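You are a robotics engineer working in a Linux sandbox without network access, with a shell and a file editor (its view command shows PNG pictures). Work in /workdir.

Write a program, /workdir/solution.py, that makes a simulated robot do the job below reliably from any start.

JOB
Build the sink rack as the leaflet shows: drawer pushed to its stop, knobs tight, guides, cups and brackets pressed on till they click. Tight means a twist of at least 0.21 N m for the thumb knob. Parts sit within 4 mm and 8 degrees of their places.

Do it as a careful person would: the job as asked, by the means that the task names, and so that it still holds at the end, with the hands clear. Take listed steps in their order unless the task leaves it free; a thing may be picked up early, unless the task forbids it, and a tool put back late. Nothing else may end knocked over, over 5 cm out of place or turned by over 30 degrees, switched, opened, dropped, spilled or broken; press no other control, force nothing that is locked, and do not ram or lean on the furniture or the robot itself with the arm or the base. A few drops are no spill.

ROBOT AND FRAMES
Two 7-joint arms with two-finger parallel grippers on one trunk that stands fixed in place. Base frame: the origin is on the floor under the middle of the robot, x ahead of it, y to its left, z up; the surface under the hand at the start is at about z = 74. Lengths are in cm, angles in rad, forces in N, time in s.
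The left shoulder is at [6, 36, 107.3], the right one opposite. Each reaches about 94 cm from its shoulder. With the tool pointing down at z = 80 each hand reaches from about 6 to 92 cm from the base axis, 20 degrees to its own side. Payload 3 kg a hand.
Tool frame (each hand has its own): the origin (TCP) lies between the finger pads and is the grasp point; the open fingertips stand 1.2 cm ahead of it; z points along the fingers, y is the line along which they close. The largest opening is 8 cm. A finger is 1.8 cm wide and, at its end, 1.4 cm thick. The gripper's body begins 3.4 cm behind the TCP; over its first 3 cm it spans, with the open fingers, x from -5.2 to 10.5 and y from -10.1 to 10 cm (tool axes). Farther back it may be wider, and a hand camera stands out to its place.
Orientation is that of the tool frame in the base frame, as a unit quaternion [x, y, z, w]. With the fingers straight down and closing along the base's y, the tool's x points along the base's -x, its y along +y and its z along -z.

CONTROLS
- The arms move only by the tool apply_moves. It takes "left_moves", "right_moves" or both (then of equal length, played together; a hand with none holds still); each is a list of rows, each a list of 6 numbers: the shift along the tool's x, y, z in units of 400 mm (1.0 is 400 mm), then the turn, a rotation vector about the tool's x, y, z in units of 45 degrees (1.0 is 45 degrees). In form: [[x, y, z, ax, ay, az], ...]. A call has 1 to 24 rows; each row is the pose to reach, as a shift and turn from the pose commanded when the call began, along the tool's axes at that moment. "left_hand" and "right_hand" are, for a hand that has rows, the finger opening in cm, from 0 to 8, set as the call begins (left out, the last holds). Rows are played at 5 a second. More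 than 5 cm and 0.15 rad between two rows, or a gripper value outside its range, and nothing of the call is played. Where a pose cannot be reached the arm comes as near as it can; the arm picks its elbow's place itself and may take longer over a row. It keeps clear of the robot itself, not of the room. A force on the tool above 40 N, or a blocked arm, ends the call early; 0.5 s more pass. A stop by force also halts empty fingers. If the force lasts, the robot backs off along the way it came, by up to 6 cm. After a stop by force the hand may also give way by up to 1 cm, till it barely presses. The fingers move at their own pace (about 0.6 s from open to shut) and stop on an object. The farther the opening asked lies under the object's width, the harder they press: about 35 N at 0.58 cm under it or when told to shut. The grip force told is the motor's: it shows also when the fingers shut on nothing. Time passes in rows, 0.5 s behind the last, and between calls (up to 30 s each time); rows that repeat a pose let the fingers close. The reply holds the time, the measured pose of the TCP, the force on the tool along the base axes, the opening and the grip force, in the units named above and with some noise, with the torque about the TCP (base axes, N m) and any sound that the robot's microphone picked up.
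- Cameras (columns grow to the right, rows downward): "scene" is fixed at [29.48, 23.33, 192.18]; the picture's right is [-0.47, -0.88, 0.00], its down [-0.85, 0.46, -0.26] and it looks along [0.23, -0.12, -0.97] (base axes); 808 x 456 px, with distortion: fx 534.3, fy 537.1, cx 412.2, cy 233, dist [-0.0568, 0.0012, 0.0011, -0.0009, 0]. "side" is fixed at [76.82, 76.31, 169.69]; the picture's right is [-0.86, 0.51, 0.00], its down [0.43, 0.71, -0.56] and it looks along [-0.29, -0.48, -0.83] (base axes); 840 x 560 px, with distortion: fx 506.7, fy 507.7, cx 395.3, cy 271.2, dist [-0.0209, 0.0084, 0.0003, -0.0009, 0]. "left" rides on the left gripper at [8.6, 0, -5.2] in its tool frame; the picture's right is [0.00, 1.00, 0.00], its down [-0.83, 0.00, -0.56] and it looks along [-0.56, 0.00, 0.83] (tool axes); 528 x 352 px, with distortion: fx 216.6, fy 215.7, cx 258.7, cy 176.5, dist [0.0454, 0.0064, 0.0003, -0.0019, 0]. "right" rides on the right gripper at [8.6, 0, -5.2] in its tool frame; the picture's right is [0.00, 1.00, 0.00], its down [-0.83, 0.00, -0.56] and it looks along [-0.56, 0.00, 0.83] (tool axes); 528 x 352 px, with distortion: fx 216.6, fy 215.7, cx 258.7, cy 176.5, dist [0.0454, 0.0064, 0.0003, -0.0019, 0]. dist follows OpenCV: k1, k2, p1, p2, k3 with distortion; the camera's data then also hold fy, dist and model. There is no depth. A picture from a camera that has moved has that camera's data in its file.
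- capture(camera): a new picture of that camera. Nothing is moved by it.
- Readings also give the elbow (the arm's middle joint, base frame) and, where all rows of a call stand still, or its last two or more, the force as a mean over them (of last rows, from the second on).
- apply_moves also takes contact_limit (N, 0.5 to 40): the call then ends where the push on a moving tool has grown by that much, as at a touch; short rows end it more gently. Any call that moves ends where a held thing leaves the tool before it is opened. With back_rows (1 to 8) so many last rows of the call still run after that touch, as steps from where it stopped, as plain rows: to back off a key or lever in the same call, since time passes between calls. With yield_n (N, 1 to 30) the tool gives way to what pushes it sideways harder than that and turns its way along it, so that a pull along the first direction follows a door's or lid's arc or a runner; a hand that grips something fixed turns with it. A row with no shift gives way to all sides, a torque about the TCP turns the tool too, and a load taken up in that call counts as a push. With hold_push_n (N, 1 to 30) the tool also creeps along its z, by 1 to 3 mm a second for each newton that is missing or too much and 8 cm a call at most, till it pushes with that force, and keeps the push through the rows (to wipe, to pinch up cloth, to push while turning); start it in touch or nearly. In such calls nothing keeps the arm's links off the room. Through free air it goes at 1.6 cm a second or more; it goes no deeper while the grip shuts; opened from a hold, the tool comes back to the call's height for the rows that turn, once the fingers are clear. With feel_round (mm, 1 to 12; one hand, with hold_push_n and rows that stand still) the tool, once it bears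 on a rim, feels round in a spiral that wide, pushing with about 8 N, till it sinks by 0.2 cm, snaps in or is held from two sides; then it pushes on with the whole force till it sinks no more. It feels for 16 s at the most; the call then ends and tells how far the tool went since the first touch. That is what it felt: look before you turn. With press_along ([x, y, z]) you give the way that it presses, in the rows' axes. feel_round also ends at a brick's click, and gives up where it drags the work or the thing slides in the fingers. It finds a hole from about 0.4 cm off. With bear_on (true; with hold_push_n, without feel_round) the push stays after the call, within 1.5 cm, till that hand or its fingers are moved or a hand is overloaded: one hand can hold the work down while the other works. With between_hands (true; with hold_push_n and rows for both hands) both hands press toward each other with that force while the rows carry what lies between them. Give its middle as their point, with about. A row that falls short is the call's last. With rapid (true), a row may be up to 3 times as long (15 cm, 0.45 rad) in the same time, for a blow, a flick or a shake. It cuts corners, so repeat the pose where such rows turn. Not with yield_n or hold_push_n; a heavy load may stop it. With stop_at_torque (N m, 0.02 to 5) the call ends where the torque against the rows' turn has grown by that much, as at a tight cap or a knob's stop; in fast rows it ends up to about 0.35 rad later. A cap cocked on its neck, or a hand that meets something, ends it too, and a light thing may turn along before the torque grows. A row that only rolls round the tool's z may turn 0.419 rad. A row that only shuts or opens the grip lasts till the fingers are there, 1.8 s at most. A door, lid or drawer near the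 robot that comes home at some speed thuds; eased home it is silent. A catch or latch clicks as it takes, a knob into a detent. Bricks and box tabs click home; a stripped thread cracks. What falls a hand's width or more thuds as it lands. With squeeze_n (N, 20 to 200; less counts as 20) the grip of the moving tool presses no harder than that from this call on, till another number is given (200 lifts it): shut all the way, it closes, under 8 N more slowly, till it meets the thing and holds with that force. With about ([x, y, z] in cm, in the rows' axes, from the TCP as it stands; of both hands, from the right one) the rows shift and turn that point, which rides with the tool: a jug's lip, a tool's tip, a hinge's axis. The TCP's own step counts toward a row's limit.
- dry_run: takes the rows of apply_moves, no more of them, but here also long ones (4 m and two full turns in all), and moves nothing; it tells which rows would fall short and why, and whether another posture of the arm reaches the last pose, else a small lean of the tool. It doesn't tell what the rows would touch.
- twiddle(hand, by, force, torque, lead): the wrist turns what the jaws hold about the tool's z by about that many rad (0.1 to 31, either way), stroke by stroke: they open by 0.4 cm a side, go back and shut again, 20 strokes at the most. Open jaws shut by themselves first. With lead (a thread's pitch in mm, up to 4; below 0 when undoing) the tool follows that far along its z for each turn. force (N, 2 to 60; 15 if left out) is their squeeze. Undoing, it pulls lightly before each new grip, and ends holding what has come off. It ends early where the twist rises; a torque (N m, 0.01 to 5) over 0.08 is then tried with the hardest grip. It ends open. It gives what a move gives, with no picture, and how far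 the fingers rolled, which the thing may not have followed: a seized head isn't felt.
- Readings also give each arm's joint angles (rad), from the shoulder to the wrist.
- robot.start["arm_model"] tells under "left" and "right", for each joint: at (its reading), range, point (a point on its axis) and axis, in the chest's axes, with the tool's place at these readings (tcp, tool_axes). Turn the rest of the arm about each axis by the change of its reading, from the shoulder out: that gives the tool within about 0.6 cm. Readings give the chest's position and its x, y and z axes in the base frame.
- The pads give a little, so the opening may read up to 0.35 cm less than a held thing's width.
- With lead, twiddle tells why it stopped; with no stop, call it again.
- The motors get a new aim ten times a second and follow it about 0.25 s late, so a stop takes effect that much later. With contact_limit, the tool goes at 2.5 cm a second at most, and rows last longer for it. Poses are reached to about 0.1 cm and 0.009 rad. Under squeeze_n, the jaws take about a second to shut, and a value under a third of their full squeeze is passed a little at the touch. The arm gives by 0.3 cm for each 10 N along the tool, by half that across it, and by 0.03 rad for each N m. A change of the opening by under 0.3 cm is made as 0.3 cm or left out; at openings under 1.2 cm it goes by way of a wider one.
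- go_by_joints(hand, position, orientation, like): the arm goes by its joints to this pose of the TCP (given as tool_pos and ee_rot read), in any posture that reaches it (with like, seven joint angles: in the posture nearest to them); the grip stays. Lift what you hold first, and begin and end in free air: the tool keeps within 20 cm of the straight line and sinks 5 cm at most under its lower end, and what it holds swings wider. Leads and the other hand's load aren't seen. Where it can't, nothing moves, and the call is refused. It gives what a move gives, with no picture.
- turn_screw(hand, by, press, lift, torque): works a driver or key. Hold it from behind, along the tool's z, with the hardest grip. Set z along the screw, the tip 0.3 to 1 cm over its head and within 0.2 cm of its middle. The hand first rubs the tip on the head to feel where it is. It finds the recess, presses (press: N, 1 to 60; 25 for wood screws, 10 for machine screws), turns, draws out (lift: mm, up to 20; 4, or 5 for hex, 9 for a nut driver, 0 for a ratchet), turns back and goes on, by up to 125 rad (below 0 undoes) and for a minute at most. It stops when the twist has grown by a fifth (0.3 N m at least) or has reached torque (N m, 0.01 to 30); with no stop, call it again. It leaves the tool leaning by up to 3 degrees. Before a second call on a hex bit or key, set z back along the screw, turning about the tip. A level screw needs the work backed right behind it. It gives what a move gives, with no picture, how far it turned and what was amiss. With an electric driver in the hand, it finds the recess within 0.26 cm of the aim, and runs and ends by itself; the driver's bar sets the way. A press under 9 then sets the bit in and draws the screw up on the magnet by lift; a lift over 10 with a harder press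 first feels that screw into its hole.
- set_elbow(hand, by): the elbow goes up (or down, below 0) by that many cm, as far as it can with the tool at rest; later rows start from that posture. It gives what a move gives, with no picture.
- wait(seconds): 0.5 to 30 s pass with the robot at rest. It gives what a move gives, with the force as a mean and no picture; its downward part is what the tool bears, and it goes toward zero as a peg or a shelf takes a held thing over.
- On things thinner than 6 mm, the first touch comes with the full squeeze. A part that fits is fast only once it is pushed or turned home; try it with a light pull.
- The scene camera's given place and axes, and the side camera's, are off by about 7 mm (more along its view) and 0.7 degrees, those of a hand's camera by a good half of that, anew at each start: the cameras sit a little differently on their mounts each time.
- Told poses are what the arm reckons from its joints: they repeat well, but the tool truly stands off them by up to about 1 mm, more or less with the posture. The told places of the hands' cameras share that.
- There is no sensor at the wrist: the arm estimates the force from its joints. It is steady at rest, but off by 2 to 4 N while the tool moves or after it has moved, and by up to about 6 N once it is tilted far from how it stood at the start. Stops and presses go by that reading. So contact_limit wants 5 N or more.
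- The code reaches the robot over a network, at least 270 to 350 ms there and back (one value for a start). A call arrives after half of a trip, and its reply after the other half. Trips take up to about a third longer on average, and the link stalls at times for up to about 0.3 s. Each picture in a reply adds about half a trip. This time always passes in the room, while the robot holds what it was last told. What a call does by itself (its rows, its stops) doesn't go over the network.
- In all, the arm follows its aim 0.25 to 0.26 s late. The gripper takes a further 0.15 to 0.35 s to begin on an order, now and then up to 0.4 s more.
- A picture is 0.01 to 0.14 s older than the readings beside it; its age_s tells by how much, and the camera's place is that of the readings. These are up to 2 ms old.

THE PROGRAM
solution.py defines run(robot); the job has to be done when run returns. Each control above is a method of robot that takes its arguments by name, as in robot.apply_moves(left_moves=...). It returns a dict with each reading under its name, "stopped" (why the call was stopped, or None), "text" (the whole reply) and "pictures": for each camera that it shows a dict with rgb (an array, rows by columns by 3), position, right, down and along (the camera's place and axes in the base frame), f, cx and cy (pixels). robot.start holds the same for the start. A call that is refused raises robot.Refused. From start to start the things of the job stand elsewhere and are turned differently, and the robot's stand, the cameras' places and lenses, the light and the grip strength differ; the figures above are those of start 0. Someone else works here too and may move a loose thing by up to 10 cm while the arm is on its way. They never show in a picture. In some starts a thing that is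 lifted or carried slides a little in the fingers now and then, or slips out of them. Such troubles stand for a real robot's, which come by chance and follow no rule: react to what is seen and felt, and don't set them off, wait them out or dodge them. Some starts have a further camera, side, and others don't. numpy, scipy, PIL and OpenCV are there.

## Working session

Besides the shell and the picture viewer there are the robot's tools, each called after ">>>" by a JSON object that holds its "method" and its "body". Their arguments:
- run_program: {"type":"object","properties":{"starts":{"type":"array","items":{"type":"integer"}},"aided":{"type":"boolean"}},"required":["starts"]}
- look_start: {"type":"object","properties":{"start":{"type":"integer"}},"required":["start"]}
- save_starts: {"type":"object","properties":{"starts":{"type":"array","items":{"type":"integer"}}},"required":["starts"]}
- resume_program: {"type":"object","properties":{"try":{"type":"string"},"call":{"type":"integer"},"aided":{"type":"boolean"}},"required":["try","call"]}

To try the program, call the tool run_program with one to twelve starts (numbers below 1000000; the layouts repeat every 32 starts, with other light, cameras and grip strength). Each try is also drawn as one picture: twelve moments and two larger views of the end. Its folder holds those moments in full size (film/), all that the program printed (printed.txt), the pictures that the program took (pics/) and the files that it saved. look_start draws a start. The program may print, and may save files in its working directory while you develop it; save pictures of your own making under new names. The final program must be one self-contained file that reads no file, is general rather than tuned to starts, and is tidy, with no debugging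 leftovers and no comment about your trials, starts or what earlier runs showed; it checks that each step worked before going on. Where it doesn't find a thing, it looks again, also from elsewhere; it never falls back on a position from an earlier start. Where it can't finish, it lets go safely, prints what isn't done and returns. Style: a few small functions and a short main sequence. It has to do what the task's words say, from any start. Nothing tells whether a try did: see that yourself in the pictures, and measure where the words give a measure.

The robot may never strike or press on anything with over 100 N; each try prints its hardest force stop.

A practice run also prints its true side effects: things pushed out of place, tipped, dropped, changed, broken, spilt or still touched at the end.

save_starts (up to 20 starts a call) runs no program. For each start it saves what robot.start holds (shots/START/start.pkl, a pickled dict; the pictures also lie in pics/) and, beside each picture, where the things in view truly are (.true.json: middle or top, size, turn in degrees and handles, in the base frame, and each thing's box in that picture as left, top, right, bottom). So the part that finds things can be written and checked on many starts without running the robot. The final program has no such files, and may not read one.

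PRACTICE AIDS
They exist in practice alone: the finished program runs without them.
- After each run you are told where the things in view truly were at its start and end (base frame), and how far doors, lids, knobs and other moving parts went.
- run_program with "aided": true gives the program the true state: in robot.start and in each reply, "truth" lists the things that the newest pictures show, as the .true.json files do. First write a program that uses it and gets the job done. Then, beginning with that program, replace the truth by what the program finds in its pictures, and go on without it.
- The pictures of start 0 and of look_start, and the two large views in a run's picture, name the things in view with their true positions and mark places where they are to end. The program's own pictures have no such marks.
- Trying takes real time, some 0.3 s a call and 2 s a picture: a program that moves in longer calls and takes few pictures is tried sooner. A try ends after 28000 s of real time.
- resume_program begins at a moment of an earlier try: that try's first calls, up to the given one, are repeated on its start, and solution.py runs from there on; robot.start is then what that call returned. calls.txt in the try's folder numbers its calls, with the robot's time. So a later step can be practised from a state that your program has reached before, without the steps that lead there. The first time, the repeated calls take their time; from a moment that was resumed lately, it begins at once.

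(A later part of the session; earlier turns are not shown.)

```bash
cd /workdir; cat src/a_geom.py src/b_models.py
```

```text
"""Builds the sink rack with two arms, guided by the hand cameras.

Every part is found by fitting its model to pictures. A part that lies the wrong way for its place is
passed from hand to hand until one hand has a grip that can fit it. Lengths are in cm; a pose is a
4 x 4 matrix.
"""
import functools
import itertools
from dataclasses import dataclass, field, replace

import cv2
import numpy as np
from scipy.linalg import eigh
from scipy.spatial.transform import Rotation

cv2.setNumThreads(1)
RANDOM = np.random.default_rng(0)
X, Y, Z = np.eye(3)
SAME = np.eye(4)
TABLE = 74.0


class Trouble(Exception):
    """A step did not go as it should."""


class Blocked(Trouble):
    """An arm could not get where it was to go."""


# ------------------------------------------------------------------ geometry

def unit(v):
    return v / (np.linalg.norm(v, axis=-1, keepdims=True) + 1e-12)


def shift(*v):
    pose = np.eye(4)
    pose[:3, 3] = np.ravel(v)
    return pose


def turn(axis, degrees):
    pose = np.eye(4)
    pose[:3, :3] = cv2.Rodrigues(unit(np.asarray(axis, float)) * np.radians(degrees))[0]
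    return pose


def frame(origin, approach, closing):
    """Pose with its z along `approach` and its y toward `closing`."""
    z = unit(np.asarray(approach, float))
    y = unit(closing - np.dot(closing, z) * z)
    pose = shift(origin)
    pose[:3, :3] = np.column_stack([np.cross(y, z), y, z])
    return pose


def inv(pose):
    return np.linalg.inv(pose)


def carry(pose, points):
    """The points as one pose, or each of many poses, carries them."""
    points = np.asarray(points, float)
    origin = pose[..., :3, 3] if points.ndim == 1 else pose[..., None, :3, 3]
    return points @ np.swapaxes(pose[..., :3, :3], -1, -2) + origin


def twist(pose):
    """Shift and rotation vector of a pose."""
    return np.concatenate([pose[..., :3, 3], Rotation.from_matrix(pose[..., :3, :3]).as_rotvec()], axis=-1)


def untwist(six):
    pose = shift(six[:3])
    pose[:3, :3] = cv2.Rodrigues(np.array(six[3:], float))[0]
    return pose


def gap(a, b):
    """Distance and angle (degrees) between two poses."""
    six = twist(inv(a) @ b)
    return np.linalg.norm(six[:3]), np.degrees(np.linalg.norm(six[3:]))


def raised(pose, height):
    return shift(0, 0, height) @ pose


def backed(pose, distance):
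    return pose @ shift(0, 0, -distance)


def spaced(a, b, pitch):
    """Points at the middles of equal steps from a to b."""
    count = max(1, int(round(np.linalg.norm(b - a) / pitch)))
    return a + np.outer((np.arange(count) + 0.5) / count, b - a)


def circle(radius, a=0.0, b=0.0, sides=20):
    angles = np.arange(sides) * 2 * np.pi / sides
    return np.c_[a + radius * np.cos(angles), b + radius * np.sin(angles)]


def oblong(xs, ys):
    return [(xs[0], ys[0]), (xs[1], ys[0]), (xs[1], ys[1]), (xs[0], ys[1])]


def about(middle, half):
    return middle - half, middle + half


def anticlockwise(outline):
    flat = np.array(outline, float)
    return flat if cv2.contourArea(flat.astype(np.float32), oriented=True) > 0 else flat[::-1]


class Prism:
    """A convex outline drawn out along one axis; `curved` marks an outline that stands for a curve."""

    def __init__(self, outline, span, tint=None, axis=2, curved=False):
        flat, up = anticlockwise(outline), np.eye(3)[axis]
        bottom, top = (np.roll(np.c_[flat, np.full(len(flat), level)], axis + 1, axis=1) for level in sorted(span))
        sides = unit(np.cross(np.roll(bottom, -1, axis=0) - bottom, up))
        self.tint, self.corners = tint, np.vstack([bottom, top])
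        self.normals = np.vstack([sides, -up, up])
        self.offsets = np.r_[(sides * bottom).sum(1), -up @ bottom[0], up @ top[0]]
        self.edges = []
        for i, j in zip(range(len(flat)), np.roll(range(len(flat)), -1)):
            self.edges += [(bottom[i], bottom[j], sides[i], -up, False), (top[i], top[j], sides[i], up, False),
                           (bottom[j], top[j], sides[i], sides[j], curved)]


def block(xs, ys, zs, tint=None):
    return Prism(oblong(xs, ys), zs, tint)


def cylinder(radius, span, tint=None, at=(0, 0), axis=2):
    return Prism(circle(radius, *at), span, tint, axis, curved=True)


def walls(xs, ys, zs, thick, tint=None):
    inner = (ys[0] + thick, ys[1] - thick)
    return [block(xs, (ys[0], inner[0]), zs, tint), block(xs, (inner[1], ys[1]), zs, tint),
            block((xs[0], xs[0] + thick), inner, zs, tint), block((xs[1] - thick, xs[1]), inner, zs, tint)]


class Shape:
    """A union of prisms, with points along its edges. `marks` are patches on top: (outline, height, tint)."""

    def __init__(self, pieces, marks=(), pitch=0.3):
        self.pieces = pieces
        self.corners = np.vstack([piece.corners for piece in pieces])
        self.middle = (self.corners.min(0) + self.corners.max(0)) / 2
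        self.radius = np.linalg.norm(self.corners - self.middle, axis=1).max()
        self.normals = np.vstack([piece.normals for piece in pieces])
        self.offsets = np.concatenate([piece.offsets for piece in pieces])
        self.firsts = np.cumsum([0] + [len(piece.offsets) for piece in pieces[:-1]])
        self.patches = [(piece.corners, piece.tint) for piece in pieces if piece.tint]
        edges = [(*edge, edge[2] + edge[3], piece.tint or '', False) for piece in pieces for edge in piece.edges]
        for outline, height, tint in marks:
            ring = np.c_[anticlockwise(outline), np.full(len(outline), height)]
            self.patches.append((ring, tint))
            edges += [(a, b, Z, Z, False, np.cross(b - a, Z), tint, True) for a, b in zip(ring, np.roll(ring, -1, axis=0))]
        self.patch_corners = np.vstack([corners for corners, _ in self.patches])
        self.patch_firsts = np.cumsum([0] + [len(corners) for corners, _ in self.patches])
        runs = [spaced(a, b, pitch) for a, b, *_ in edges]
        points, edge_of = np.vstack(runs), np.repeat(np.arange(len(edges)), [len(run) for run in runs])
        start, end, face_a, face_b, curved, outward, tint, mark = (np.array(column)[edge_of] for column in zip(*edges))
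        along = unit(end - start)
        keep = mark | np.where(curved, self.depth(points + 0.01 * face_a) > 0, self.is_crease(points, along, face_a))
        self.points, self.along, self.face_a, self.face_b, self.curved, self.outward, self.tint, self.mark = (
            column[keep] for column in (points, along, face_a, face_b, curved, unit(outward), tint, mark))

    def depth(self, points):
        """About the distance from the surface, below zero inside."""
        return np.maximum.reduceat(points @ self.normals.T - self.offsets, self.firsts, axis=1).min(1)

    def is_crease(self, points, along, face):
        """Whether the union really has an edge there, not a seam in a flat face or inside it."""
        across = np.cross(along, face)
        angles = (np.arange(24) + 0.5) * np.pi / 12
        inside = sum(self.depth(points + 0.02 * (np.cos(a) * face + np.sin(a) * across)) < 1e-6 for a in angles)
        return (inside != 12) & (inside < 23)

    def hides(self, points, eye, margin=-0.012):
        """Whether the shape, grown by the margin, lies between each point and the eye."""
        near = points @ self.normals.T - self.offsets - margin
        slope = (eye @ self.normals.T - self.offsets - margin) - near
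        crossing = -near / np.where(np.abs(slope) < 1e-9, 1e-9, slope)
        enter = np.maximum.reduceat(np.where(slope < -1e-9, crossing, 0.0), self.firsts, axis=1)
        leave = np.minimum.reduceat(np.where(slope < -1e-9, 1.0, crossing), self.firsts, axis=1)
        return (enter < np.minimum(leave, 1.0)).any(1)

    def seen_from(self, eye):
        """Indices of the edge points that show from the eye, and which of them bound a patch of colour."""
        to_eye = eye - self.points
        front_a, front_b = (to_eye * self.face_a).sum(1) > 0, (to_eye * self.face_b).sum(1) > 0
        index = np.flatnonzero(np.where(self.curved, front_a != front_b, front_a | front_b))
        index = index[~self.hides(self.points[index], eye)]
        return index, ((front_a != front_b) | self.mark)[index]


# ------------------------------------------------------------------ the hand

FINGERTIP, HALF_FINGER, WIDEST = 1.2, 0.9, 8.0
BODY = np.array([[(-2.2, -10.1, -5.0), (2.2, 10.1, -3.4)], [(-3.1, -10.1, -10.3), (3.1, 10.1, -5.0)],
                 [(3.0, -2.0, -9.5), (10.5, 2.0, -4.8)], [(-5.2, -1.8, -8.8), (-3.0, 1.8, -4.6)],
                 [(-4.4, -4.4, -16.0), (4.4, 4.4, -10.3)]]) + [(-0.5, -0.5, -0.5), (0.5, 0.5, 0.2)]
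HAND_BALLS = np.array([(0, y, -7, 4.6) for y in (-7.5, -2.5, 2.5, 7.5)] + [(0, y, -1.3, 2.6) for y in (-3.5, 0, 3.5)]
                      + [(8, 0, -7, 3.4), (0, 0, -13, 5), (0, 0, -21, 6.5)], float)


def hand_boxes(narrow, wide):
    """Lowest and highest corners of the boxes that the hand fills between two openings."""
    steps = [(HALF_FINGER, 1.4, -0.5, FINGERTIP), (1.05, 2.0, -1.7, -0.5), (1.05, 2.7, -3.4, -1.7)]
    fingers = [[(-half, narrow / 2, back), (half, wide / 2 + thick, front)] for half, thick, back, front in steps]
    return np.vstack([fingers, np.sort(np.multiply(fingers, (1, -1, 1)), axis=1), BODY])


def skin(boxes, pitches):
    """Points on the faces of the boxes."""
    points = []
    for (low, high), pitch in zip(boxes, pitches):
        grid = np.array(list(itertools.product(*(np.linspace(a, b, int((b - a) / pitch) + 2) for a, b in zip(low, high)))))
        points.append(grid[((grid == low) | (grid == high)).any(1)])
    return np.vstack(points)


@functools.lru_cache(64)
def hand_skin(narrow, wide):
    return skin(hand_boxes(narrow, wide), [0.7] * 6 + [1.4] * 4 + [2.5])


def outside(boxes, points):
    """How far the nearest of the points is from the boxes."""
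    return np.maximum(boxes[:, None, 0] - points, points - boxes[:, None, 1]).max(2).min()


def box_gaps(boxes, others, poses):
    """Least gap between the boxes and the other boxes, for each pose of these."""
    theirs = poses[:, :3, :3].swapaxes(1, 2)
    mine = np.broadcast_to(np.eye(3), theirs.shape)
    axes = np.concatenate([mine, theirs, unit(np.cross(mine[:, :, None], theirs[:, None])).reshape(-1, 9, 3)], axis=1).swapaxes(1, 2)
    (a, half_a), (b, half_b) = ((some.mean(-2) @ along, np.ptp(some, axis=-2) / 2 @ np.abs(along))
                                for some, along in ((boxes, axes), (others, theirs @ axes)))
    b += poses[:, None, :3, 3] @ axes
    return (np.abs(a[:, :, None] - b[:, None]) - half_a[:, :, None] - half_b[:, None]).max(3).min((1, 2))


def finger_pieces(opening):
    outlines = [[(0, -0.5), (0, 1.2), (1.35, 1.2), (1.65, -0.5)], [(0.8, -0.5), (1.65, -0.5), (2.1, -1.5), (1.1, -1.5)],
                [(1.1, -1.5), (2.1, -1.5), (2.8, -2.8), (2.8, -4.5), (1.6, -4.5)]]
    return [Prism((np.array(outline) + (opening / 2, 0)) * (side, 1), about(0, half), tint, axis=0)
            for side in (-1, 1) for outline, half, tint in zip(outlines, (0.95, 1.0, 1.05), ('dark', None, None))]


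# ------------------------------------------------------------------ the parts

@dataclass(eq=False)
class Grip:
    """Where the tool stands on a part. `fits` marks a grip with which the part can be put in its place."""
    pose: np.ndarray
    width: float
    cost: float
    fits: bool
    play: float

    @property
    def opening(self):
        return min(WIDEST, self.width + 2 * self.play)

    def boxes(self):
        """What the hand fills as it comes in along its axis and closes."""
        return hand_boxes(self.width, self.opening) - [[[0, 0, 6], [0, 0, 0]]]


def pinch(tip, approach, closing, width, tilts=(0,), cost=0.0, fits=False, play=0.7):
    """Grips whose fingertips come as far as `tip`: one for each tilt and each side for the camera."""
    grips = []
    for tilt in tilts:
        lead = FINGERTIP * np.cos(np.radians(tilt)) + HALF_FINGER * abs(np.sin(np.radians(tilt)))
        pose = frame(tip - lead * approach, approach, closing) @ turn(Y, tilt)
        grips += [Grip(pose @ turn(Z, roll), width, cost + abs(tilt) / 40, fits, play) for roll in (0, 180)]
    return grips


def leaning(*degrees):
    return (0, *degrees, *(-angle for angle in degrees))


@dataclass(eq=False)
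class Kind:
    """A sort of thing. Each of its `cues` is a tint, the point where it shows and the size of the patch; `rests` are the ways
    it can lie flat and `leans` some ways it can lean; `alike` are the turns that leave it the same, `twins` those that
    leave it nearly so, and `spin` is the axis about which it is round. `plain` is the merit that it has when well seen."""
    name: str
    shape: Shape
    cues: list = ()
    rests: list = field(default_factory=lambda: [SAME])
    leans: list = field(default_factory=list)
    grips: list = field(default_factory=list)
    alike: list = field(default_factory=lambda: [SAME])
    spin: np.ndarray = None
    yaws: range = range(0, 360, 15)
    margin: float = 0.05
    twins: list = ()
    plain: float = 0.55

    def levers(self, pose):
        """How far the thing, in that pose, reaches out from each of the room's axes through its middle."""
        corners = (self.shape.corners - self.shape.middle) @ pose[:3, :3].T
        return np.sqrt(((corners ** 2).sum(1, keepdims=True) - corners ** 2).max(0))

    def spread(self, pose):
        """How far off a first guess at its pose may be."""
        loose, levers = bool(self.leans), self.levers(pose)
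        return np.r_[[0.4 + 0.05 * self.shape.radius] * 2, 0.3 * loose, [0.12 * loose] * 2, 0.4 / np.sqrt(levers[2] + 3)]

    def slack(self, pose):
        """How far off a good guess may be."""
        turning = np.minimum(0.35 / self.levers(pose), 0.15)
        return np.r_[0.35, 0.35, 0.15, turning[:2] if self.leans else [0.004] * 2, turning[2]]

    def angle(self, pose, other):
        """Degrees between two poses, as far as they can be told apart."""
        if self.spin is None:
            return min(gap(pose @ same, other)[1] for same in self.alike)
        axis = other[:3, :3] @ self.spin
        return np.degrees(np.arccos(np.clip(max((pose @ same)[:3, :3] @ self.spin @ axis for same in self.alike), -1, 1)))

    def __post_init__(self):
        grips = []
        for grip, same in itertools.product(self.grips, self.alike):
            pose = same @ grip.pose
            fresh = not any(np.allclose(pose, other.pose, atol=1e-6) for other in grips)
            if fresh and outside(grip.boxes(), carry(inv(pose), self.shape.points)) > -0.04:
                grips.append(Grip(pose, grip.width, grip.cost, grip.fits, grip.play))
        self.grips = grips


def turns(axis, count):
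    return [turn(axis, 360 * k / count) for k in range(count)]


SIDES = (-1, 1)
PLATE_TOP, POST_LENGTH, SHELF_FLOOR, SHELF_TOP, SHELF_WALL = 1.38, 12.5, 0.4, 2.85, 7.1
STUDS = [(11.0 * u, 5.5 * v) for v in (1, -1) for u in SIDES]
RACK_MIDDLE, GUIDE_SPAN, BRACKET_SPAN, CUP_SPAN = -0.1, 8.9, 5.88, 4.22


def base_kind():
    pieces = [block(about(0, 12.6), about(0, 8.1), (0, PLATE_TOP), 'white'),
              block(about(0, 5.95), (7.54, 8.1), (PLATE_TOP, 2.7), 'dark')]
    for u, v in STUDS:
        pieces += walls(about(u, 1.2), about(v + RACK_MIDDLE, 1.2), (PLATE_TOP, 3.77), 0.3, 'white')
    holes = [(circle(0.33, u * GUIDE_SPAN, RACK_MIDDLE + v * 2.6, 12), PLATE_TOP, 'dark') for u in SIDES for v in SIDES]
    grips = pinch((0, 7.82, 1.65), -Z, Y, 0.56, leaning(15, 30), fits=True)
    grips += [grip for u, v in STUDS for grip in pinch((u, v + RACK_MIDDLE, 1.7), -Z, Y, 2.4, leaning(20), 1, True)]
    return Kind('base', Shape(pieces, holes), [('white', (0, 0, 1.2), 18), ('dark', (0, 7.8, 2.2), 3)], grips=grips, plain=0.46)


def guide_kind():
    pieces = [block(about(0, 0.5), about(0, 3.8), (0, 2), 'dark')]
    pieces += [cylinder(0.29, (-0.78, 0), 'dark', (0, v * 2.6)) for v in SIDES]
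    grips = pinch((0, 0, 0.25), -Z, X, 1, leaning(15, 30), fits=True) + pinch((0, 0, 1.1), -Z, X, 1, leaning(20), 1, True)
    grips += pinch((0, 2.3, 0.25), -Z, X, 1, leaning(20), 0.6) + pinch((0, 0, 1.7), Z, X, 1, cost=0.6)
    for v in (-1.1, 0, 1.1):
        grips += pinch((-0.35, v, 1), -X, Z, 2, leaning(15, 30))
    grips += pinch((0, 2.1, 1), -Y, X, 1, leaning(25)) + pinch((-0.35, 0, 1), -X, Y, 7.6, leaning(15, 30), 2.5)
    rests = [turn(Y, 90), SAME, turn(Y, 180)]
    leans = [turn(Y, 90) @ turn(Z, side * 12) for side in SIDES] + [turn(Y, 110), turn(Y, 70)]
    return Kind('guide', Shape(pieces, pitch=0.2), [('dark', (0, 0, 1), 3.5)], rests, leans, grips, turns(Z, 2),
                twins=[shift(Z) @ roll @ shift(-Z) for roll in turns(Y, 4)[1:]])


def drawer_kind():
    pieces = walls(about(0, 8.25), about(0, 6.5), (0, 6), 0.25, 'beige')
    pieces += [block(about(0, 8), about(0, 6.25), (0, 0.3), 'beige'), block(about(0, 2), (-8.1, -6.5), (3.4, 4.7), 'dark')]
    grips = pinch((0, 6.38, 3.9), -Z, Y, 0.25, leaning(15, 30), fits=True, play=1.0)
    for u in SIDES:
        grips += pinch((u * 8.13, 0, 3.9), -Z, X, 0.25, leaning(15, 30), 0.3, True, 1.0)
        grips += pinch((u * 3.5, -6.38, 3.9), -Z, Y, 0.25, leaning(15), 1.5, True, 1.0)
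    return Kind('drawer', Shape(pieces, pitch=0.5), [('beige', (0, 0, 3), 13)], grips=grips, twins=[turn(Z, 180)], plain=0.5)


def post_kind():
    pieces = [block(about(0, 0.8), about(0, 0.8), (0, POST_LENGTH), 'wood'), cylinder(0.28, (POST_LENGTH, 14.1))]
    grips = pinch((0, 0, 10.7), -Z, Y, 1.6, leaning(15, 30), fits=True)
    for height in (3, 6.2):
        grips += pinch((-0.65, 0, height), -X, Y, 1.6, leaning(20), 0.3)
    return Kind('post', Shape(pieces), [('wood', (0, 0, 7), 2)], [SAME, turn(Y, 90)], [turn(Y, 80)], grips, turns(Z, 4),
                twins=turns(Z, 16)[1:4])


def shelf_kind():
    pieces = [block(about(0, 12.5), about(0, 7.3), (0, SHELF_FLOOR), 'white')]
    pieces += walls(about(0, 8.64), about(0, 7.3), (SHELF_FLOOR, SHELF_TOP), 0.39, 'white')
    pieces += [block(about(0, 4), (-7.33, -7.3), (0.62, 2.2), 'green')]
    for v, span, half in ((-SHELF_WALL, BRACKET_SPAN, 1.14), (SHELF_WALL, CUP_SPAN, 2.26)):
        pieces += [block(about(a * span + b * half, 0.12), about(v, 0.2), (SHELF_TOP, 3.16), 'dark') for a in SIDES for b in SIDES]
    marks = [(oblong(about(0, 4), (-6.5, -4.5)), SHELF_FLOOR, 'green')]
    marks += [(circle(0.47, u, v, 12), SHELF_FLOOR, 'dark') for u, v in STUDS]
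    grips = []
    for side in SIDES:
        grips += pinch((0, side * SHELF_WALL, 0.8), -Z, Y, 0.39, leaning(15, 30), fits=True, play=0.9)
        grips += pinch((side * 8.45, 0, 0.8), -Z, X, 0.39, leaning(15, 30), 0.8, True, 0.9)
    return Kind('shelf', Shape(pieces, marks), [('green', (0, -5.5, SHELF_FLOOR), 4)], grips=grips, plain=0.38)


def knob_kind():
    pieces = [cylinder(0.8, (0, 2.2), 'brass'), cylinder(1.4, (2.2, 3.76), 'dark')]
    grips = pinch((0, 0, 2.3), -Z, Y, 2.8, fits=True) + pinch((-0.95, 0, 3.1), -X, Y, 2.8, leaning(15, 30))
    grips += pinch((-0.95, 0, 1.05), -X, Y, 1.6, leaning(15, 30), 0.2) + pinch((0, 0, 1.6), Z, Y, 1.6, cost=0.2)
    rests, leans = ([turn(Y, tilt) for tilt in tilts] for tilts in ((90, 0, 180), (76, 64, 103)))
    cues = [('brass', (0, 0, 1.1), 2), ('dark', (0, 0, 3.5), 3)]
    return Kind('knob', Shape(pieces, pitch=0.2), cues, rests, leans, grips, turns(Z, 16), Z)


def hook(half, tint):
    """The cap and the lip that go over a wall of the shelf; the lip lies toward -y."""
    lip = [(-0.22, 0), (-0.55, 0), (-0.55, -1.2), (-0.5, -1.2), (-0.22, -0.95)]
    return [block(about(0, half), about(0, 0.55), (0, 1), tint), Prism(lip, about(0, half), tint, axis=0)]


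def bracket_kind():
    leg = [(0.22, 0), (0.55, 0), (0.55, -2.4), (0.5, -2.4), (0.22, -2.15)]
    arm = [[(0.55, -2.4), (0.55, -0.4), (2.05, -0.4), (2.2, -0.55), (2.2, -2.4)], oblong((2.2, 3.3), (-2.4, -1.8)),
           [(3.75, -2.4), (3.75, -0.4), (3.45, -0.4), (3.3, -0.55), (3.3, -2.4)]]
    pieces = hook(0.9, 'orange') + [Prism(leg, about(0, 0.9), 'orange', axis=0)]
    pieces += [Prism(outline, about(0, 0.6), 'orange', axis=0) for outline in arm]
    grips = pinch((0, 0, -0.2), -Z, Y, 1.1, leaning(15, 30), fits=True) + pinch((0, 2.0, -2.0), -Z, X, 1.2, leaning(20), 0.5)
    grips += pinch((0, 2.1, -0.75), Z, X, 1.2, leaning(20, 40)) + pinch((0, 1.2, -1.6), -Y, X, 1.2, leaning(20), 0.2)
    for side in SIDES:
        grips += pinch((side * 0.45, 0, 0.8), side * X, Y, 1.1, leaning(15, 30))
        grips += pinch((side * 0.3, 1.6, -0.8), side * X, Y, 4.3, leaning(15, 30), 1)
        grips += pinch((side * 0.45, 1.8, -1.4), side * X, Z, 2, leaning(15, 30), 0.5)
    rests, leans = ([turn(Y, side * tilt) @ turn(Z, side * -5.6) for side in SIDES for tilt in tilts] for tilts in ((90,), (105, 75)))
    rests += [SAME, turn(X, 90), turn(X, -90), turn(X, 203)]
    return Kind('bracket', Shape(pieces, pitch=0.15), [('orange', (0, 1.1, -1), 3.5)], rests, leans, grips)


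def cup_kind():
    pieces = hook(2.0, 'green') + [block(about(0, 2.5), ys, (-6, 0), 'green') for ys in ((0.22, 0.5), (4.57, 4.85))]
    pieces += [Prism([(u * 2.8, 0.52), (u * 2.5, 0.22), (u * 2.5, 4.85), (u * 2.8, 4.55)], (-6, 0), 'green') for u in SIDES]
    pieces += [block(about(0, 2.5), (0.5, 4.57), (-6, -5.7), 'green')]
    grips = pinch((0, 0, -0.6), -Z, Y, 1.1, leaning(15, 30), fits=True) + pinch((0, 2.9, -2.2), -Z, X, 5.6, leaning(20), 0.5)
    grips += pinch((0, 2.5, -3.8), Z, X, 5.6, leaning(25), 0.2) + pinch((0, 2.53, -3.8), Z, Y, 4.63, leaning(25), 0.2)
    for side in SIDES:
        grips += pinch((0, 2.53 + side * 0.1, -4.3), side * Y, X, 5.6, leaning(15, 30))
        grips += pinch((-side * 0.4, 2.53, -4.3), side * X, Y, 4.63, leaning(15, 30))
    rests = [SAME, turn(X, 81), turn(X, -90), turn(Y, 90), turn(Y, -90)]
    return Kind('cup', Shape(pieces), [('green', (0, 2.4, -3), 6)], rests, [turn(X, 193)], grips)


def rod_kind():
    pieces = [cylinder(0.48, about(0, 6.8), 'brass', axis=0)]
    pieces += [cylinder(0.72, (side * 6.8, side * 7.65), 'brass', axis=0) for side in SIDES]
    grips = pinch((0, 0, -0.6), -Z, Y, 1, leaning(15, 30), fits=True)
    grips += [grip for side in SIDES for grip in pinch((side * 2.8, 0, -0.6), -Z, Y, 1, leaning(25), 0.6, True)]
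    return Kind('rod', Shape(pieces), [('brass', (0, 0, 0), 3.5)], [SAME], [turn(Y, 8), turn(Y, 16)], grips,
                [a @ b for a in turns(X, 12) for b in turns(Z, 2)], X, range(0, 360, 10))


def tray_kind(name, half_length, fixtures):
    pieces = walls(about(0, half_length), about(0, 16), (0, 1), 0.4, 'grey')
    pieces += [block(about(0, half_length - 0.4), about(0, 15.6), (0, 0.4), 'grey')]
    pieces += [block(about(u, a), about(v, b), (0.4, top), 'grey') for u, v, a, b, top in fixtures]
    return Kind(name, Shape(pieces, pitch=0.8), margin=0)


def leaflet_kind():
    drawings = [(u, v, 1.5, 1.0) for u, v in ((5, 24), (-15, 13.5), (-5, 13.5), (5, 13.5), (15, 13.5), (-10, 5))]
    marks = [(oblong(about(u, a), about(v, b)), 0, 'beige') for u, v, a, b in drawings]
    marks += [(oblong((7.8, 12.2), (8, 9)), 0, 'green')]
    return Kind('leaflet', Shape([block(about(0, 21), (0.5, 31), (-0.5, 0), 'white')], marks, 1.0), rests=[turn(X, 61)])


@functools.lru_cache(16)
def hand_kind(opening):
    body = [block(*zip(low, high)) for low, high in BODY]
    return Kind('hand', Shape(finger_pieces(opening) + body, pitch=99), margin=0.25)


BASE, GUIDE, DRAWER, POST, SHELF = base_kind(), guide_kind(), drawer_kind(), post_kind(), shelf_kind()
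KNOB, BRACKET, CUP, ROD, LEAFLET = knob_kind(), bracket_kind(), cup_kind(), rod_kind(), leaflet_kind()
DRAWER_TRAY = tray_kind('tray', 13.4, [(7.5, -6.8, 4.5, 0.2, 3.15), (10, 0.45, 0.92, 0.9, 1.9), (10, 10.4, 0.92, 0.9, 1.9),
                                       (-5, -13.1, 0.3, 1, 1.8), (5, -13.1, 0.3, 1, 1.8)])
SHELF_TRAY = tray_kind('tray', 14, [(u * 3.2, -4.9, 1.25, 1.25, 2) for u in (-3, -1, 1, 3)]
                       + [(u * 3.3, -11.5, 0.2, 0.2, 1.1) for u in (-3, -1, 1, 3)])
FLOORS = {DRAWER_TRAY: 0.4, SHELF_TRAY: 0.4, BASE: PLATE_TOP, DRAWER: 0.3, SHELF: SHELF_FLOOR}
COUNTS = {BASE: 1, DRAWER: 1, SHELF: 1, POST: 4, CUP: 2, ROD: 1, KNOB: 4, BRACKET: 2, GUIDE: 2}


@dataclass(eq=False)
class Thing:
    """A thing where it is; `fitted` marks a part of the rack."""
    kind: Kind
    pose: np.ndarray
    fitted: bool = False

    @property
    def middle(self):
        return carry(self.pose, self.kind.shape.middle)


UNSEEN = Thing(Kind('room that may be taken', Shape([block((25, 110), (-70, 85), (0, 15), 'white'),
                                                     block((76, 110), (-35, 50), (0, 26))], pitch=99)), shift(0, 0, TABLE))
```

```bash
cd /workdir; cat src/c_motion.py
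```

```text
# ------------------------------------------------------------------ room to move

class Relief:
    """How high things stand over each spot of the table, as they are and grown sideways."""
    CELL, CORNER, SIZE = 0.2, np.array([15.0, -80.0]), np.array([520, 880])

    def __init__(self, things, ground):
        self.top = ground.astype(np.float32)
        for thing in things:
            for piece in thing.kind.shape.pieces:
                self.add(piece, thing.pose)
        self.near, self.wide = (cv2.dilate(self.top, np.ones((size, size))) for size in (3, 21))

    def add(self, piece, pose):
        corners = carry(pose, piece.corners)
        cells = (corners[:, :2] - self.CORNER) / self.CELL
        low, high = (np.clip(end, 0, self.SIZE).astype(int) for end in (cells.min(0) - 1, cells.max(0) + 2))
        if (high > low).all():
            covered = np.zeros(high - low, np.uint8)
            cv2.fillConvexPoly(covered, cv2.convexHull(((cells - low)[:, ::-1] * 16).astype(np.int32)), 1, shift=4)
            spots = self.CORNER + (np.argwhere(covered) + low) * self.CELL - pose[:2, 3]
            normals = piece.normals @ pose[:3, :3].T
            up = normals[:, 2] > 0.3
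            roof = pose[2, 3] + ((piece.offsets[up] - spots @ normals[up, :2].T) / normals[up, 2]).min(1)
            window = self.top[low[0]:high[0], low[1]:high[1]]
            window[covered > 0] = np.maximum(window[covered > 0], np.minimum(roof, corners[:, 2].max()))

    @classmethod
    def under(cls, points, layer):
        cells = np.clip(np.rint((points[..., :2] - cls.CORNER) / cls.CELL).astype(int), 0, cls.SIZE - 1)
        return layer[cells[..., 0], cells[..., 1]]

    def headroom(self, points, layer):
        """Least height of each set of points over what lies under them."""
        return (points[..., 2] - self.under(points, layer)).min(-1)


BALL_BOTTOM = np.vstack([-Z] + [np.c_[circle(np.sin(a), sides=10), np.full(10, -np.cos(a))] for a in (0.7, 1.35)])


def undersides(balls):
    points = balls[..., None, :3] + balls[..., None, 3:] * BALL_BOTTOM
    return points.reshape(*balls.shape[:-2], -1, 3)


def apart(balls, others):
    """Least gap between two sets of balls (x, y, z, radius)."""
    a, b = balls[..., :, None, :], others[..., None, :, :]
    return (np.linalg.norm(a[..., :3] - b[..., :3], axis=-1) - a[..., 3] - b[..., 3]).min((-1, -2))


def between(start, goal, step=4.7, long_way=False):
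    """Poses on the straight way to the goal; `long_way` rolls the other way round the tool's axis."""
    change = inv(start) @ goal
    x, y, z, w = Rotation.from_matrix(change[:3, :3]).as_quat()
    roll = (np.degrees(2 * np.arctan2(z, w)) + 180) % 360 - 180
    swing = twist(change @ turn(Z, -roll))[3:]
    roll -= 360 * np.sign(roll) * long_way
    angle = np.hypot(np.linalg.norm(swing), np.radians(roll))
    count = int(max(np.linalg.norm(change[:3, 3]) / step, angle / 0.14)) + 1
    return [start @ untwist(np.r_[change[:3, 3], swing] * t) @ turn(Z, roll * t) for t in np.arange(1, count + 1) / count]


def arch(heights):
    """The lowest line without dips that stays over the heights."""
    line = np.array(heights, float)
    for i, j in itertools.combinations(range(len(line)), 2):
        line[i:j + 1] = np.maximum(line[i:j + 1], np.linspace(heights[i], heights[j], j - i + 1))
    return line


# ------------------------------------------------------------------ the arms

DOWN = frame((0, 0, 0), -Z, Y)
EASY_POSTURE = np.array([0, 0.2, 0, 1.9, 0, 1.0, 0])
POSTURE_PULL = np.array([0, 0, 0.25, 0, 0.08, 0, 0])


class Arm:
    """One arm: its readings, its kinematics and what it holds (`load`, by `grip`, at `hold` in the tool's frame)."""

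    def __init__(self, shop, side):
        self.shop, self.side, self.load, self.grip, self.hold = shop, side, None, None, SAME
        start = shop.robot.start
        model, chest = start['arm_model'][side], np.array(start['chest axes'])
        self.at, self.home, self.limits = self.joints, self.pose, np.array(model['range'])
        self.limits[3, 0], self.limits[5] = 0.5, (-0.1, 3.0)
        self.axes, self.pivots = np.array(model['axis']) @ chest, np.array(model['point']) @ chest + start['chest position']
        self.screws = np.zeros((7, 4, 4))
        self.screws[:, :3, :3] = np.cross(np.eye(3), unit(self.axes)[:, None])
        self.screws[:, :3, 3] = np.cross(self.pivots, unit(self.axes))
        self.camera_fix = SAME

    def reading(self, name):
        return np.array(self.shop.readings[f'{self.side}_{name}'], float)

    @property
    def joints(self):
        return self.reading('joint angles')

    @property
    def width(self):
        return float(self.reading('width'))

    @property
    def pose(self):
        pose = shift(self.reading('tool_pos'))
        pose[:3, :3] = Rotation.from_quat(self.reading('ee_rot')).as_matrix()
        return pose

    @property
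    def other(self):
        return next(arm for arm in self.shop.arms if arm is not self)

    def chain(self, joints):
        """Tool poses, and the joints' pivots and axes, for many postures."""
        angles = (joints - self.at)[:, :, None, None]
        steps = SAME + np.sin(angles) * self.screws + (1 - np.cos(angles)) * (self.screws @ self.screws)
        links = np.stack(list(itertools.accumulate(steps.swapaxes(0, 1), np.matmul)), axis=1)
        pivots, axes = (np.einsum('nkij,kj->nki', links[..., :3, :3], v) for v in (self.pivots, self.axes))
        return links[:, 6] @ self.home, pivots + links[..., :3, 3], axes

    def approach(self, joints, goals, pull):
        """One step of the postures toward the goals, and how far off they were."""
        tools, pivots, axes = self.chain(joints)
        turning = Rotation.from_matrix(goals[:, :3, :3] @ tools[:, :3, :3].swapaxes(1, 2)).as_rotvec()
        miss = np.c_[(goals - tools)[:, :3, 3] / 40, turning]
        size = np.linalg.norm(miss, axis=1, keepdims=True)
        lever = np.concatenate([np.cross(axes, tools[:, None, :3, 3] - pivots) / 40, axes], axis=2)
        cramp = np.maximum(0, self.limits[:, 0] + 0.4 - joints) - np.maximum(0, joints - self.limits[:, 1] + 0.4)
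        drift = pull * (0.3 * cramp - POSTURE_PULL * joints)
        wanted = miss * np.minimum(1, 0.6 / (size + 1e-9)) - np.einsum('nki,nk->ni', lever, drift)
        step = lever @ np.linalg.solve(lever.swapaxes(1, 2) @ lever + 2e-3 * np.eye(6), wanted[..., None])
        return joints + drift + step[..., 0], size[:, 0] * 40

    def strain(self, joints):
        """A cost for postures near the ends of the joints' travel or with a twisted arm."""
        margin = np.minimum(joints - self.limits[:, 0], self.limits[:, 1] - joints)
        cost = 8 * (np.maximum(0, 0.5 - margin) ** 2).sum(1) + 0.25 * joints[:, 4] ** 2 + 0.25 * joints[:, 2] ** 2
        return np.where(margin.min(1) > 0.08, cost, np.inf)

    def postures(self, goals):
        """A posture for each goal and its strain, endless where the goal is out of reach."""
        joints, roll = np.tile(EASY_POSTURE, (len(goals), 1)), self.limits[6].mean()
        for pull in [1] * 16 + [0] * 5:
            joints, miss = self.approach(joints, goals, pull)
            joints[:, :6] = np.clip(joints[:, :6], *self.limits[:6].T)
            joints[:, 6] = (joints[:, 6] - roll + np.pi) % (2 * np.pi) + roll - np.pi
        return joints, np.where(miss < 0.3, self.strain(joints), np.inf)

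    def follow(self, poses):
        """The postures along a way from where the arm is, and the worst miss on it."""
        joints, postures, worst = self.joints[None], [], 0
        for pose in poses:
            for pull in (0.5, 0, 0):
                joints, miss = self.approach(joints, pose[None], pull)
                joints = np.clip(joints, *self.limits.T)
            postures.append(joints[0])
            worst = max(worst, miss[0])
        return np.array(postures), worst

    def balls(self, joints=None):
        """Balls that cover the arm (the first six) and its hand, for each posture."""
        tools, pivots, axes = self.chain(self.joints[None] if joints is None else joints)
        wrist, elbow = pivots[:, 5], pivots[:, 3]
        centres = [wrist + 6 * axes[:, 5], wrist - 6 * axes[:, 5], 0.7 * wrist + 0.3 * elbow, 0.4 * wrist + 0.6 * elbow,
                   elbow, (elbow + pivots[:, 0]) / 2]
        centres = np.concatenate([np.stack(centres, axis=1), carry(tools, HAND_BALLS[:, :3])], axis=1)
        radii = np.r_[6, 6, 8.5, 8.5, 9, 9, HAND_BALLS[:, 3]]
        return np.concatenate([centres, np.broadcast_to(radii[:, None], (*centres.shape[:2], 1))], axis=2)

    def boxes(self):
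        """Boxes that cover the hand and its load, in the tool's frame."""
        if not self.load:
            return hand_boxes(0, WIDEST)
        corners = carry(self.hold, self.load.kind.shape.corners)
        return np.vstack([hand_boxes(self.width, self.width), [[corners.min(0), corners.max(0)]]])

    def arm_gaps(self, joints, others):
        """Least gap between this arm and the other, but for that between the hands, for each pair of postures."""
        mine, theirs = self.balls(joints), self.other.balls(others)
        return np.minimum(apart(mine[:, :6], theirs), apart(mine, theirs[:, :6]))

    def gaps(self, joints):
        """How near this arm comes to the other in each of the postures."""
        hands = box_gaps(self.boxes(), self.other.boxes(), inv(self.chain(joints)[0]) @ self.other.pose)
        return np.minimum(hands, self.arm_gaps(joints, self.other.joints[None]))

    def costs(self, goals, relief):
        """Strain of each goal, endless where the arm cannot take it or would touch things; and the postures."""
        joints, strain = self.postures(goals)
        return np.where(relief.headroom(undersides(self.balls(joints)[:, :6]), relief.wide) > 0, strain, np.inf), joints

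    def outline(self):
        """Points of the hand and its load, in the tool's frame."""
        opening = round(self.width, 1)
        load = [carry(self.hold, self.load.kind.shape.points[::3])] if self.load else []
        return np.vstack([hand_skin(opening, opening), *load])

    def play(self, poses, opening=None, **options):
        """Moves through the poses; returns the last reply."""
        if opening is not None:
            options[f'{self.side}_hand'] = float(np.clip(opening, 0, WIDEST))
        for first in range(0, len(poses), 21):
            rows = twist(inv(self.pose) @ np.array(poses[first:first + 21])) / np.repeat([40, np.pi / 4], 3)
            reply = self.shop.call('apply_moves', **{f'{self.side}_moves': rows.tolist()}, **options)
            if reply['stopped']:
                break
        return reply

    def slide(self, goal, step=2.5, **options):
        """Moves straight to the goal through free air."""
        stopped = self.play(between(self.pose, goal, step), **options)['stopped']
        if stopped:
            raise Blocked(f'the {self.side} arm was stopped: {stopped}')

    def withdraw(self, distance):
        """Draws the hand back along its axis, slowly at first."""
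        start = self.pose
        self.slide(backed(start, 3), 0.8)
        self.slide(backed(start, distance), 3.5)

    def route(self, goal, relief, long_way):
        """Poses that go up, over whatever is in the way, and down to the goal."""
        start = self.pose
        level = np.array([start] + between(start, goal, 3.5, long_way))
        heights = level[:, 2, 3] + np.maximum(0, 1.5 - relief.headroom(carry(level, self.outline()), relief.wide))
        for _ in range(2):
            level[:, 2, 3] = arch(heights)
            joints, miss = self.follow(level)
            room = relief.headroom(undersides(self.balls(joints)[:, :6]), relief.wide)
            heights = level[:, 2, 3] + np.maximum(0, 1 - room)
            if room.min() > 0:
                break
        level[:, 2, 3] = arch(heights)
        poses = between(start, level[0], 3.5) + [level[0]] if level[0, 2, 3] > start[2, 3] + 0.2 else []
        poses += [pose for a, b in zip(level, level[1:]) for pose in between(a, b)]
        poses += [level[-1]] + between(level[-1], goal, 2.5) if level[-1, 2, 3] > goal[2, 3] + 0.01 else []
        return poses, joints, miss

    def travel(self, goal, opening=None, clearance=3.0):
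        """Takes the tool to the goal, clear of the things and of the other arm."""
        relief = self.shop.relief()
        poses, joints, miss = self.route(goal, relief, False)
        if miss > 1:
            poses, joints, miss = min((poses, joints, miss), self.route(goal, relief, True), key=lambda way: way[2])
        if self.gaps(joints).min() < min(clearance, self.gaps(self.joints[None])[0] - 0.5):
            if clearance < 1 or self.other.load or gap(self.other.pose, self.other.rest)[0] < 5:
                raise Blocked('the other arm is in the way')
            self.other.park()
            return self.travel(goal, opening, clearance)
        if miss > 3 or abs(self.joints[2]) > 1.4 and not (self.load or self.other.load):
            self.swing_to(goal)
        else:
            stopped = self.play(poses + poses[-1:], opening)['stopped']
            if stopped:
                raise Blocked(f'the {self.side} arm was stopped: {stopped}')
        distance, angle = gap(self.pose, goal)
        if distance > 1 or angle > 3:
            self.swing_to(goal)

    def swing_to(self, goal):
        """Reaches the goal in a fresh posture by way of the joints, high over the table."""
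        if gap(self.other.pose, self.other.rest)[0] > 5 and not self.other.load:
            self.other.park()
        high, above = (raised(pose, max(0, 116 - pose[2, 3])) for pose in (self.pose, goal))
        self.slide(high, 4.5)
        try:
            self.shop.call('go_by_joints', hand=self.side, position=above[:3, 3].tolist(),
                           orientation=Rotation.from_matrix(above[:3, :3]).as_quat().tolist(),
                           like=self.postures(goal[None])[0][0].tolist())
        except self.shop.robot.Refused as refusal:
            raise Blocked(f'the {self.side} arm cannot get there') from refusal
        self.slide(goal, 4)
        if gap(self.pose, goal)[0] > 1:
            raise Blocked(f'the {self.side} arm falls short')

    @property
    def rest(self):
        return shift(40, self.pivots[0, 1] * 1.45, 112) @ DOWN

    def park(self):
        self.travel(self.rest, clearance=0.5)
```

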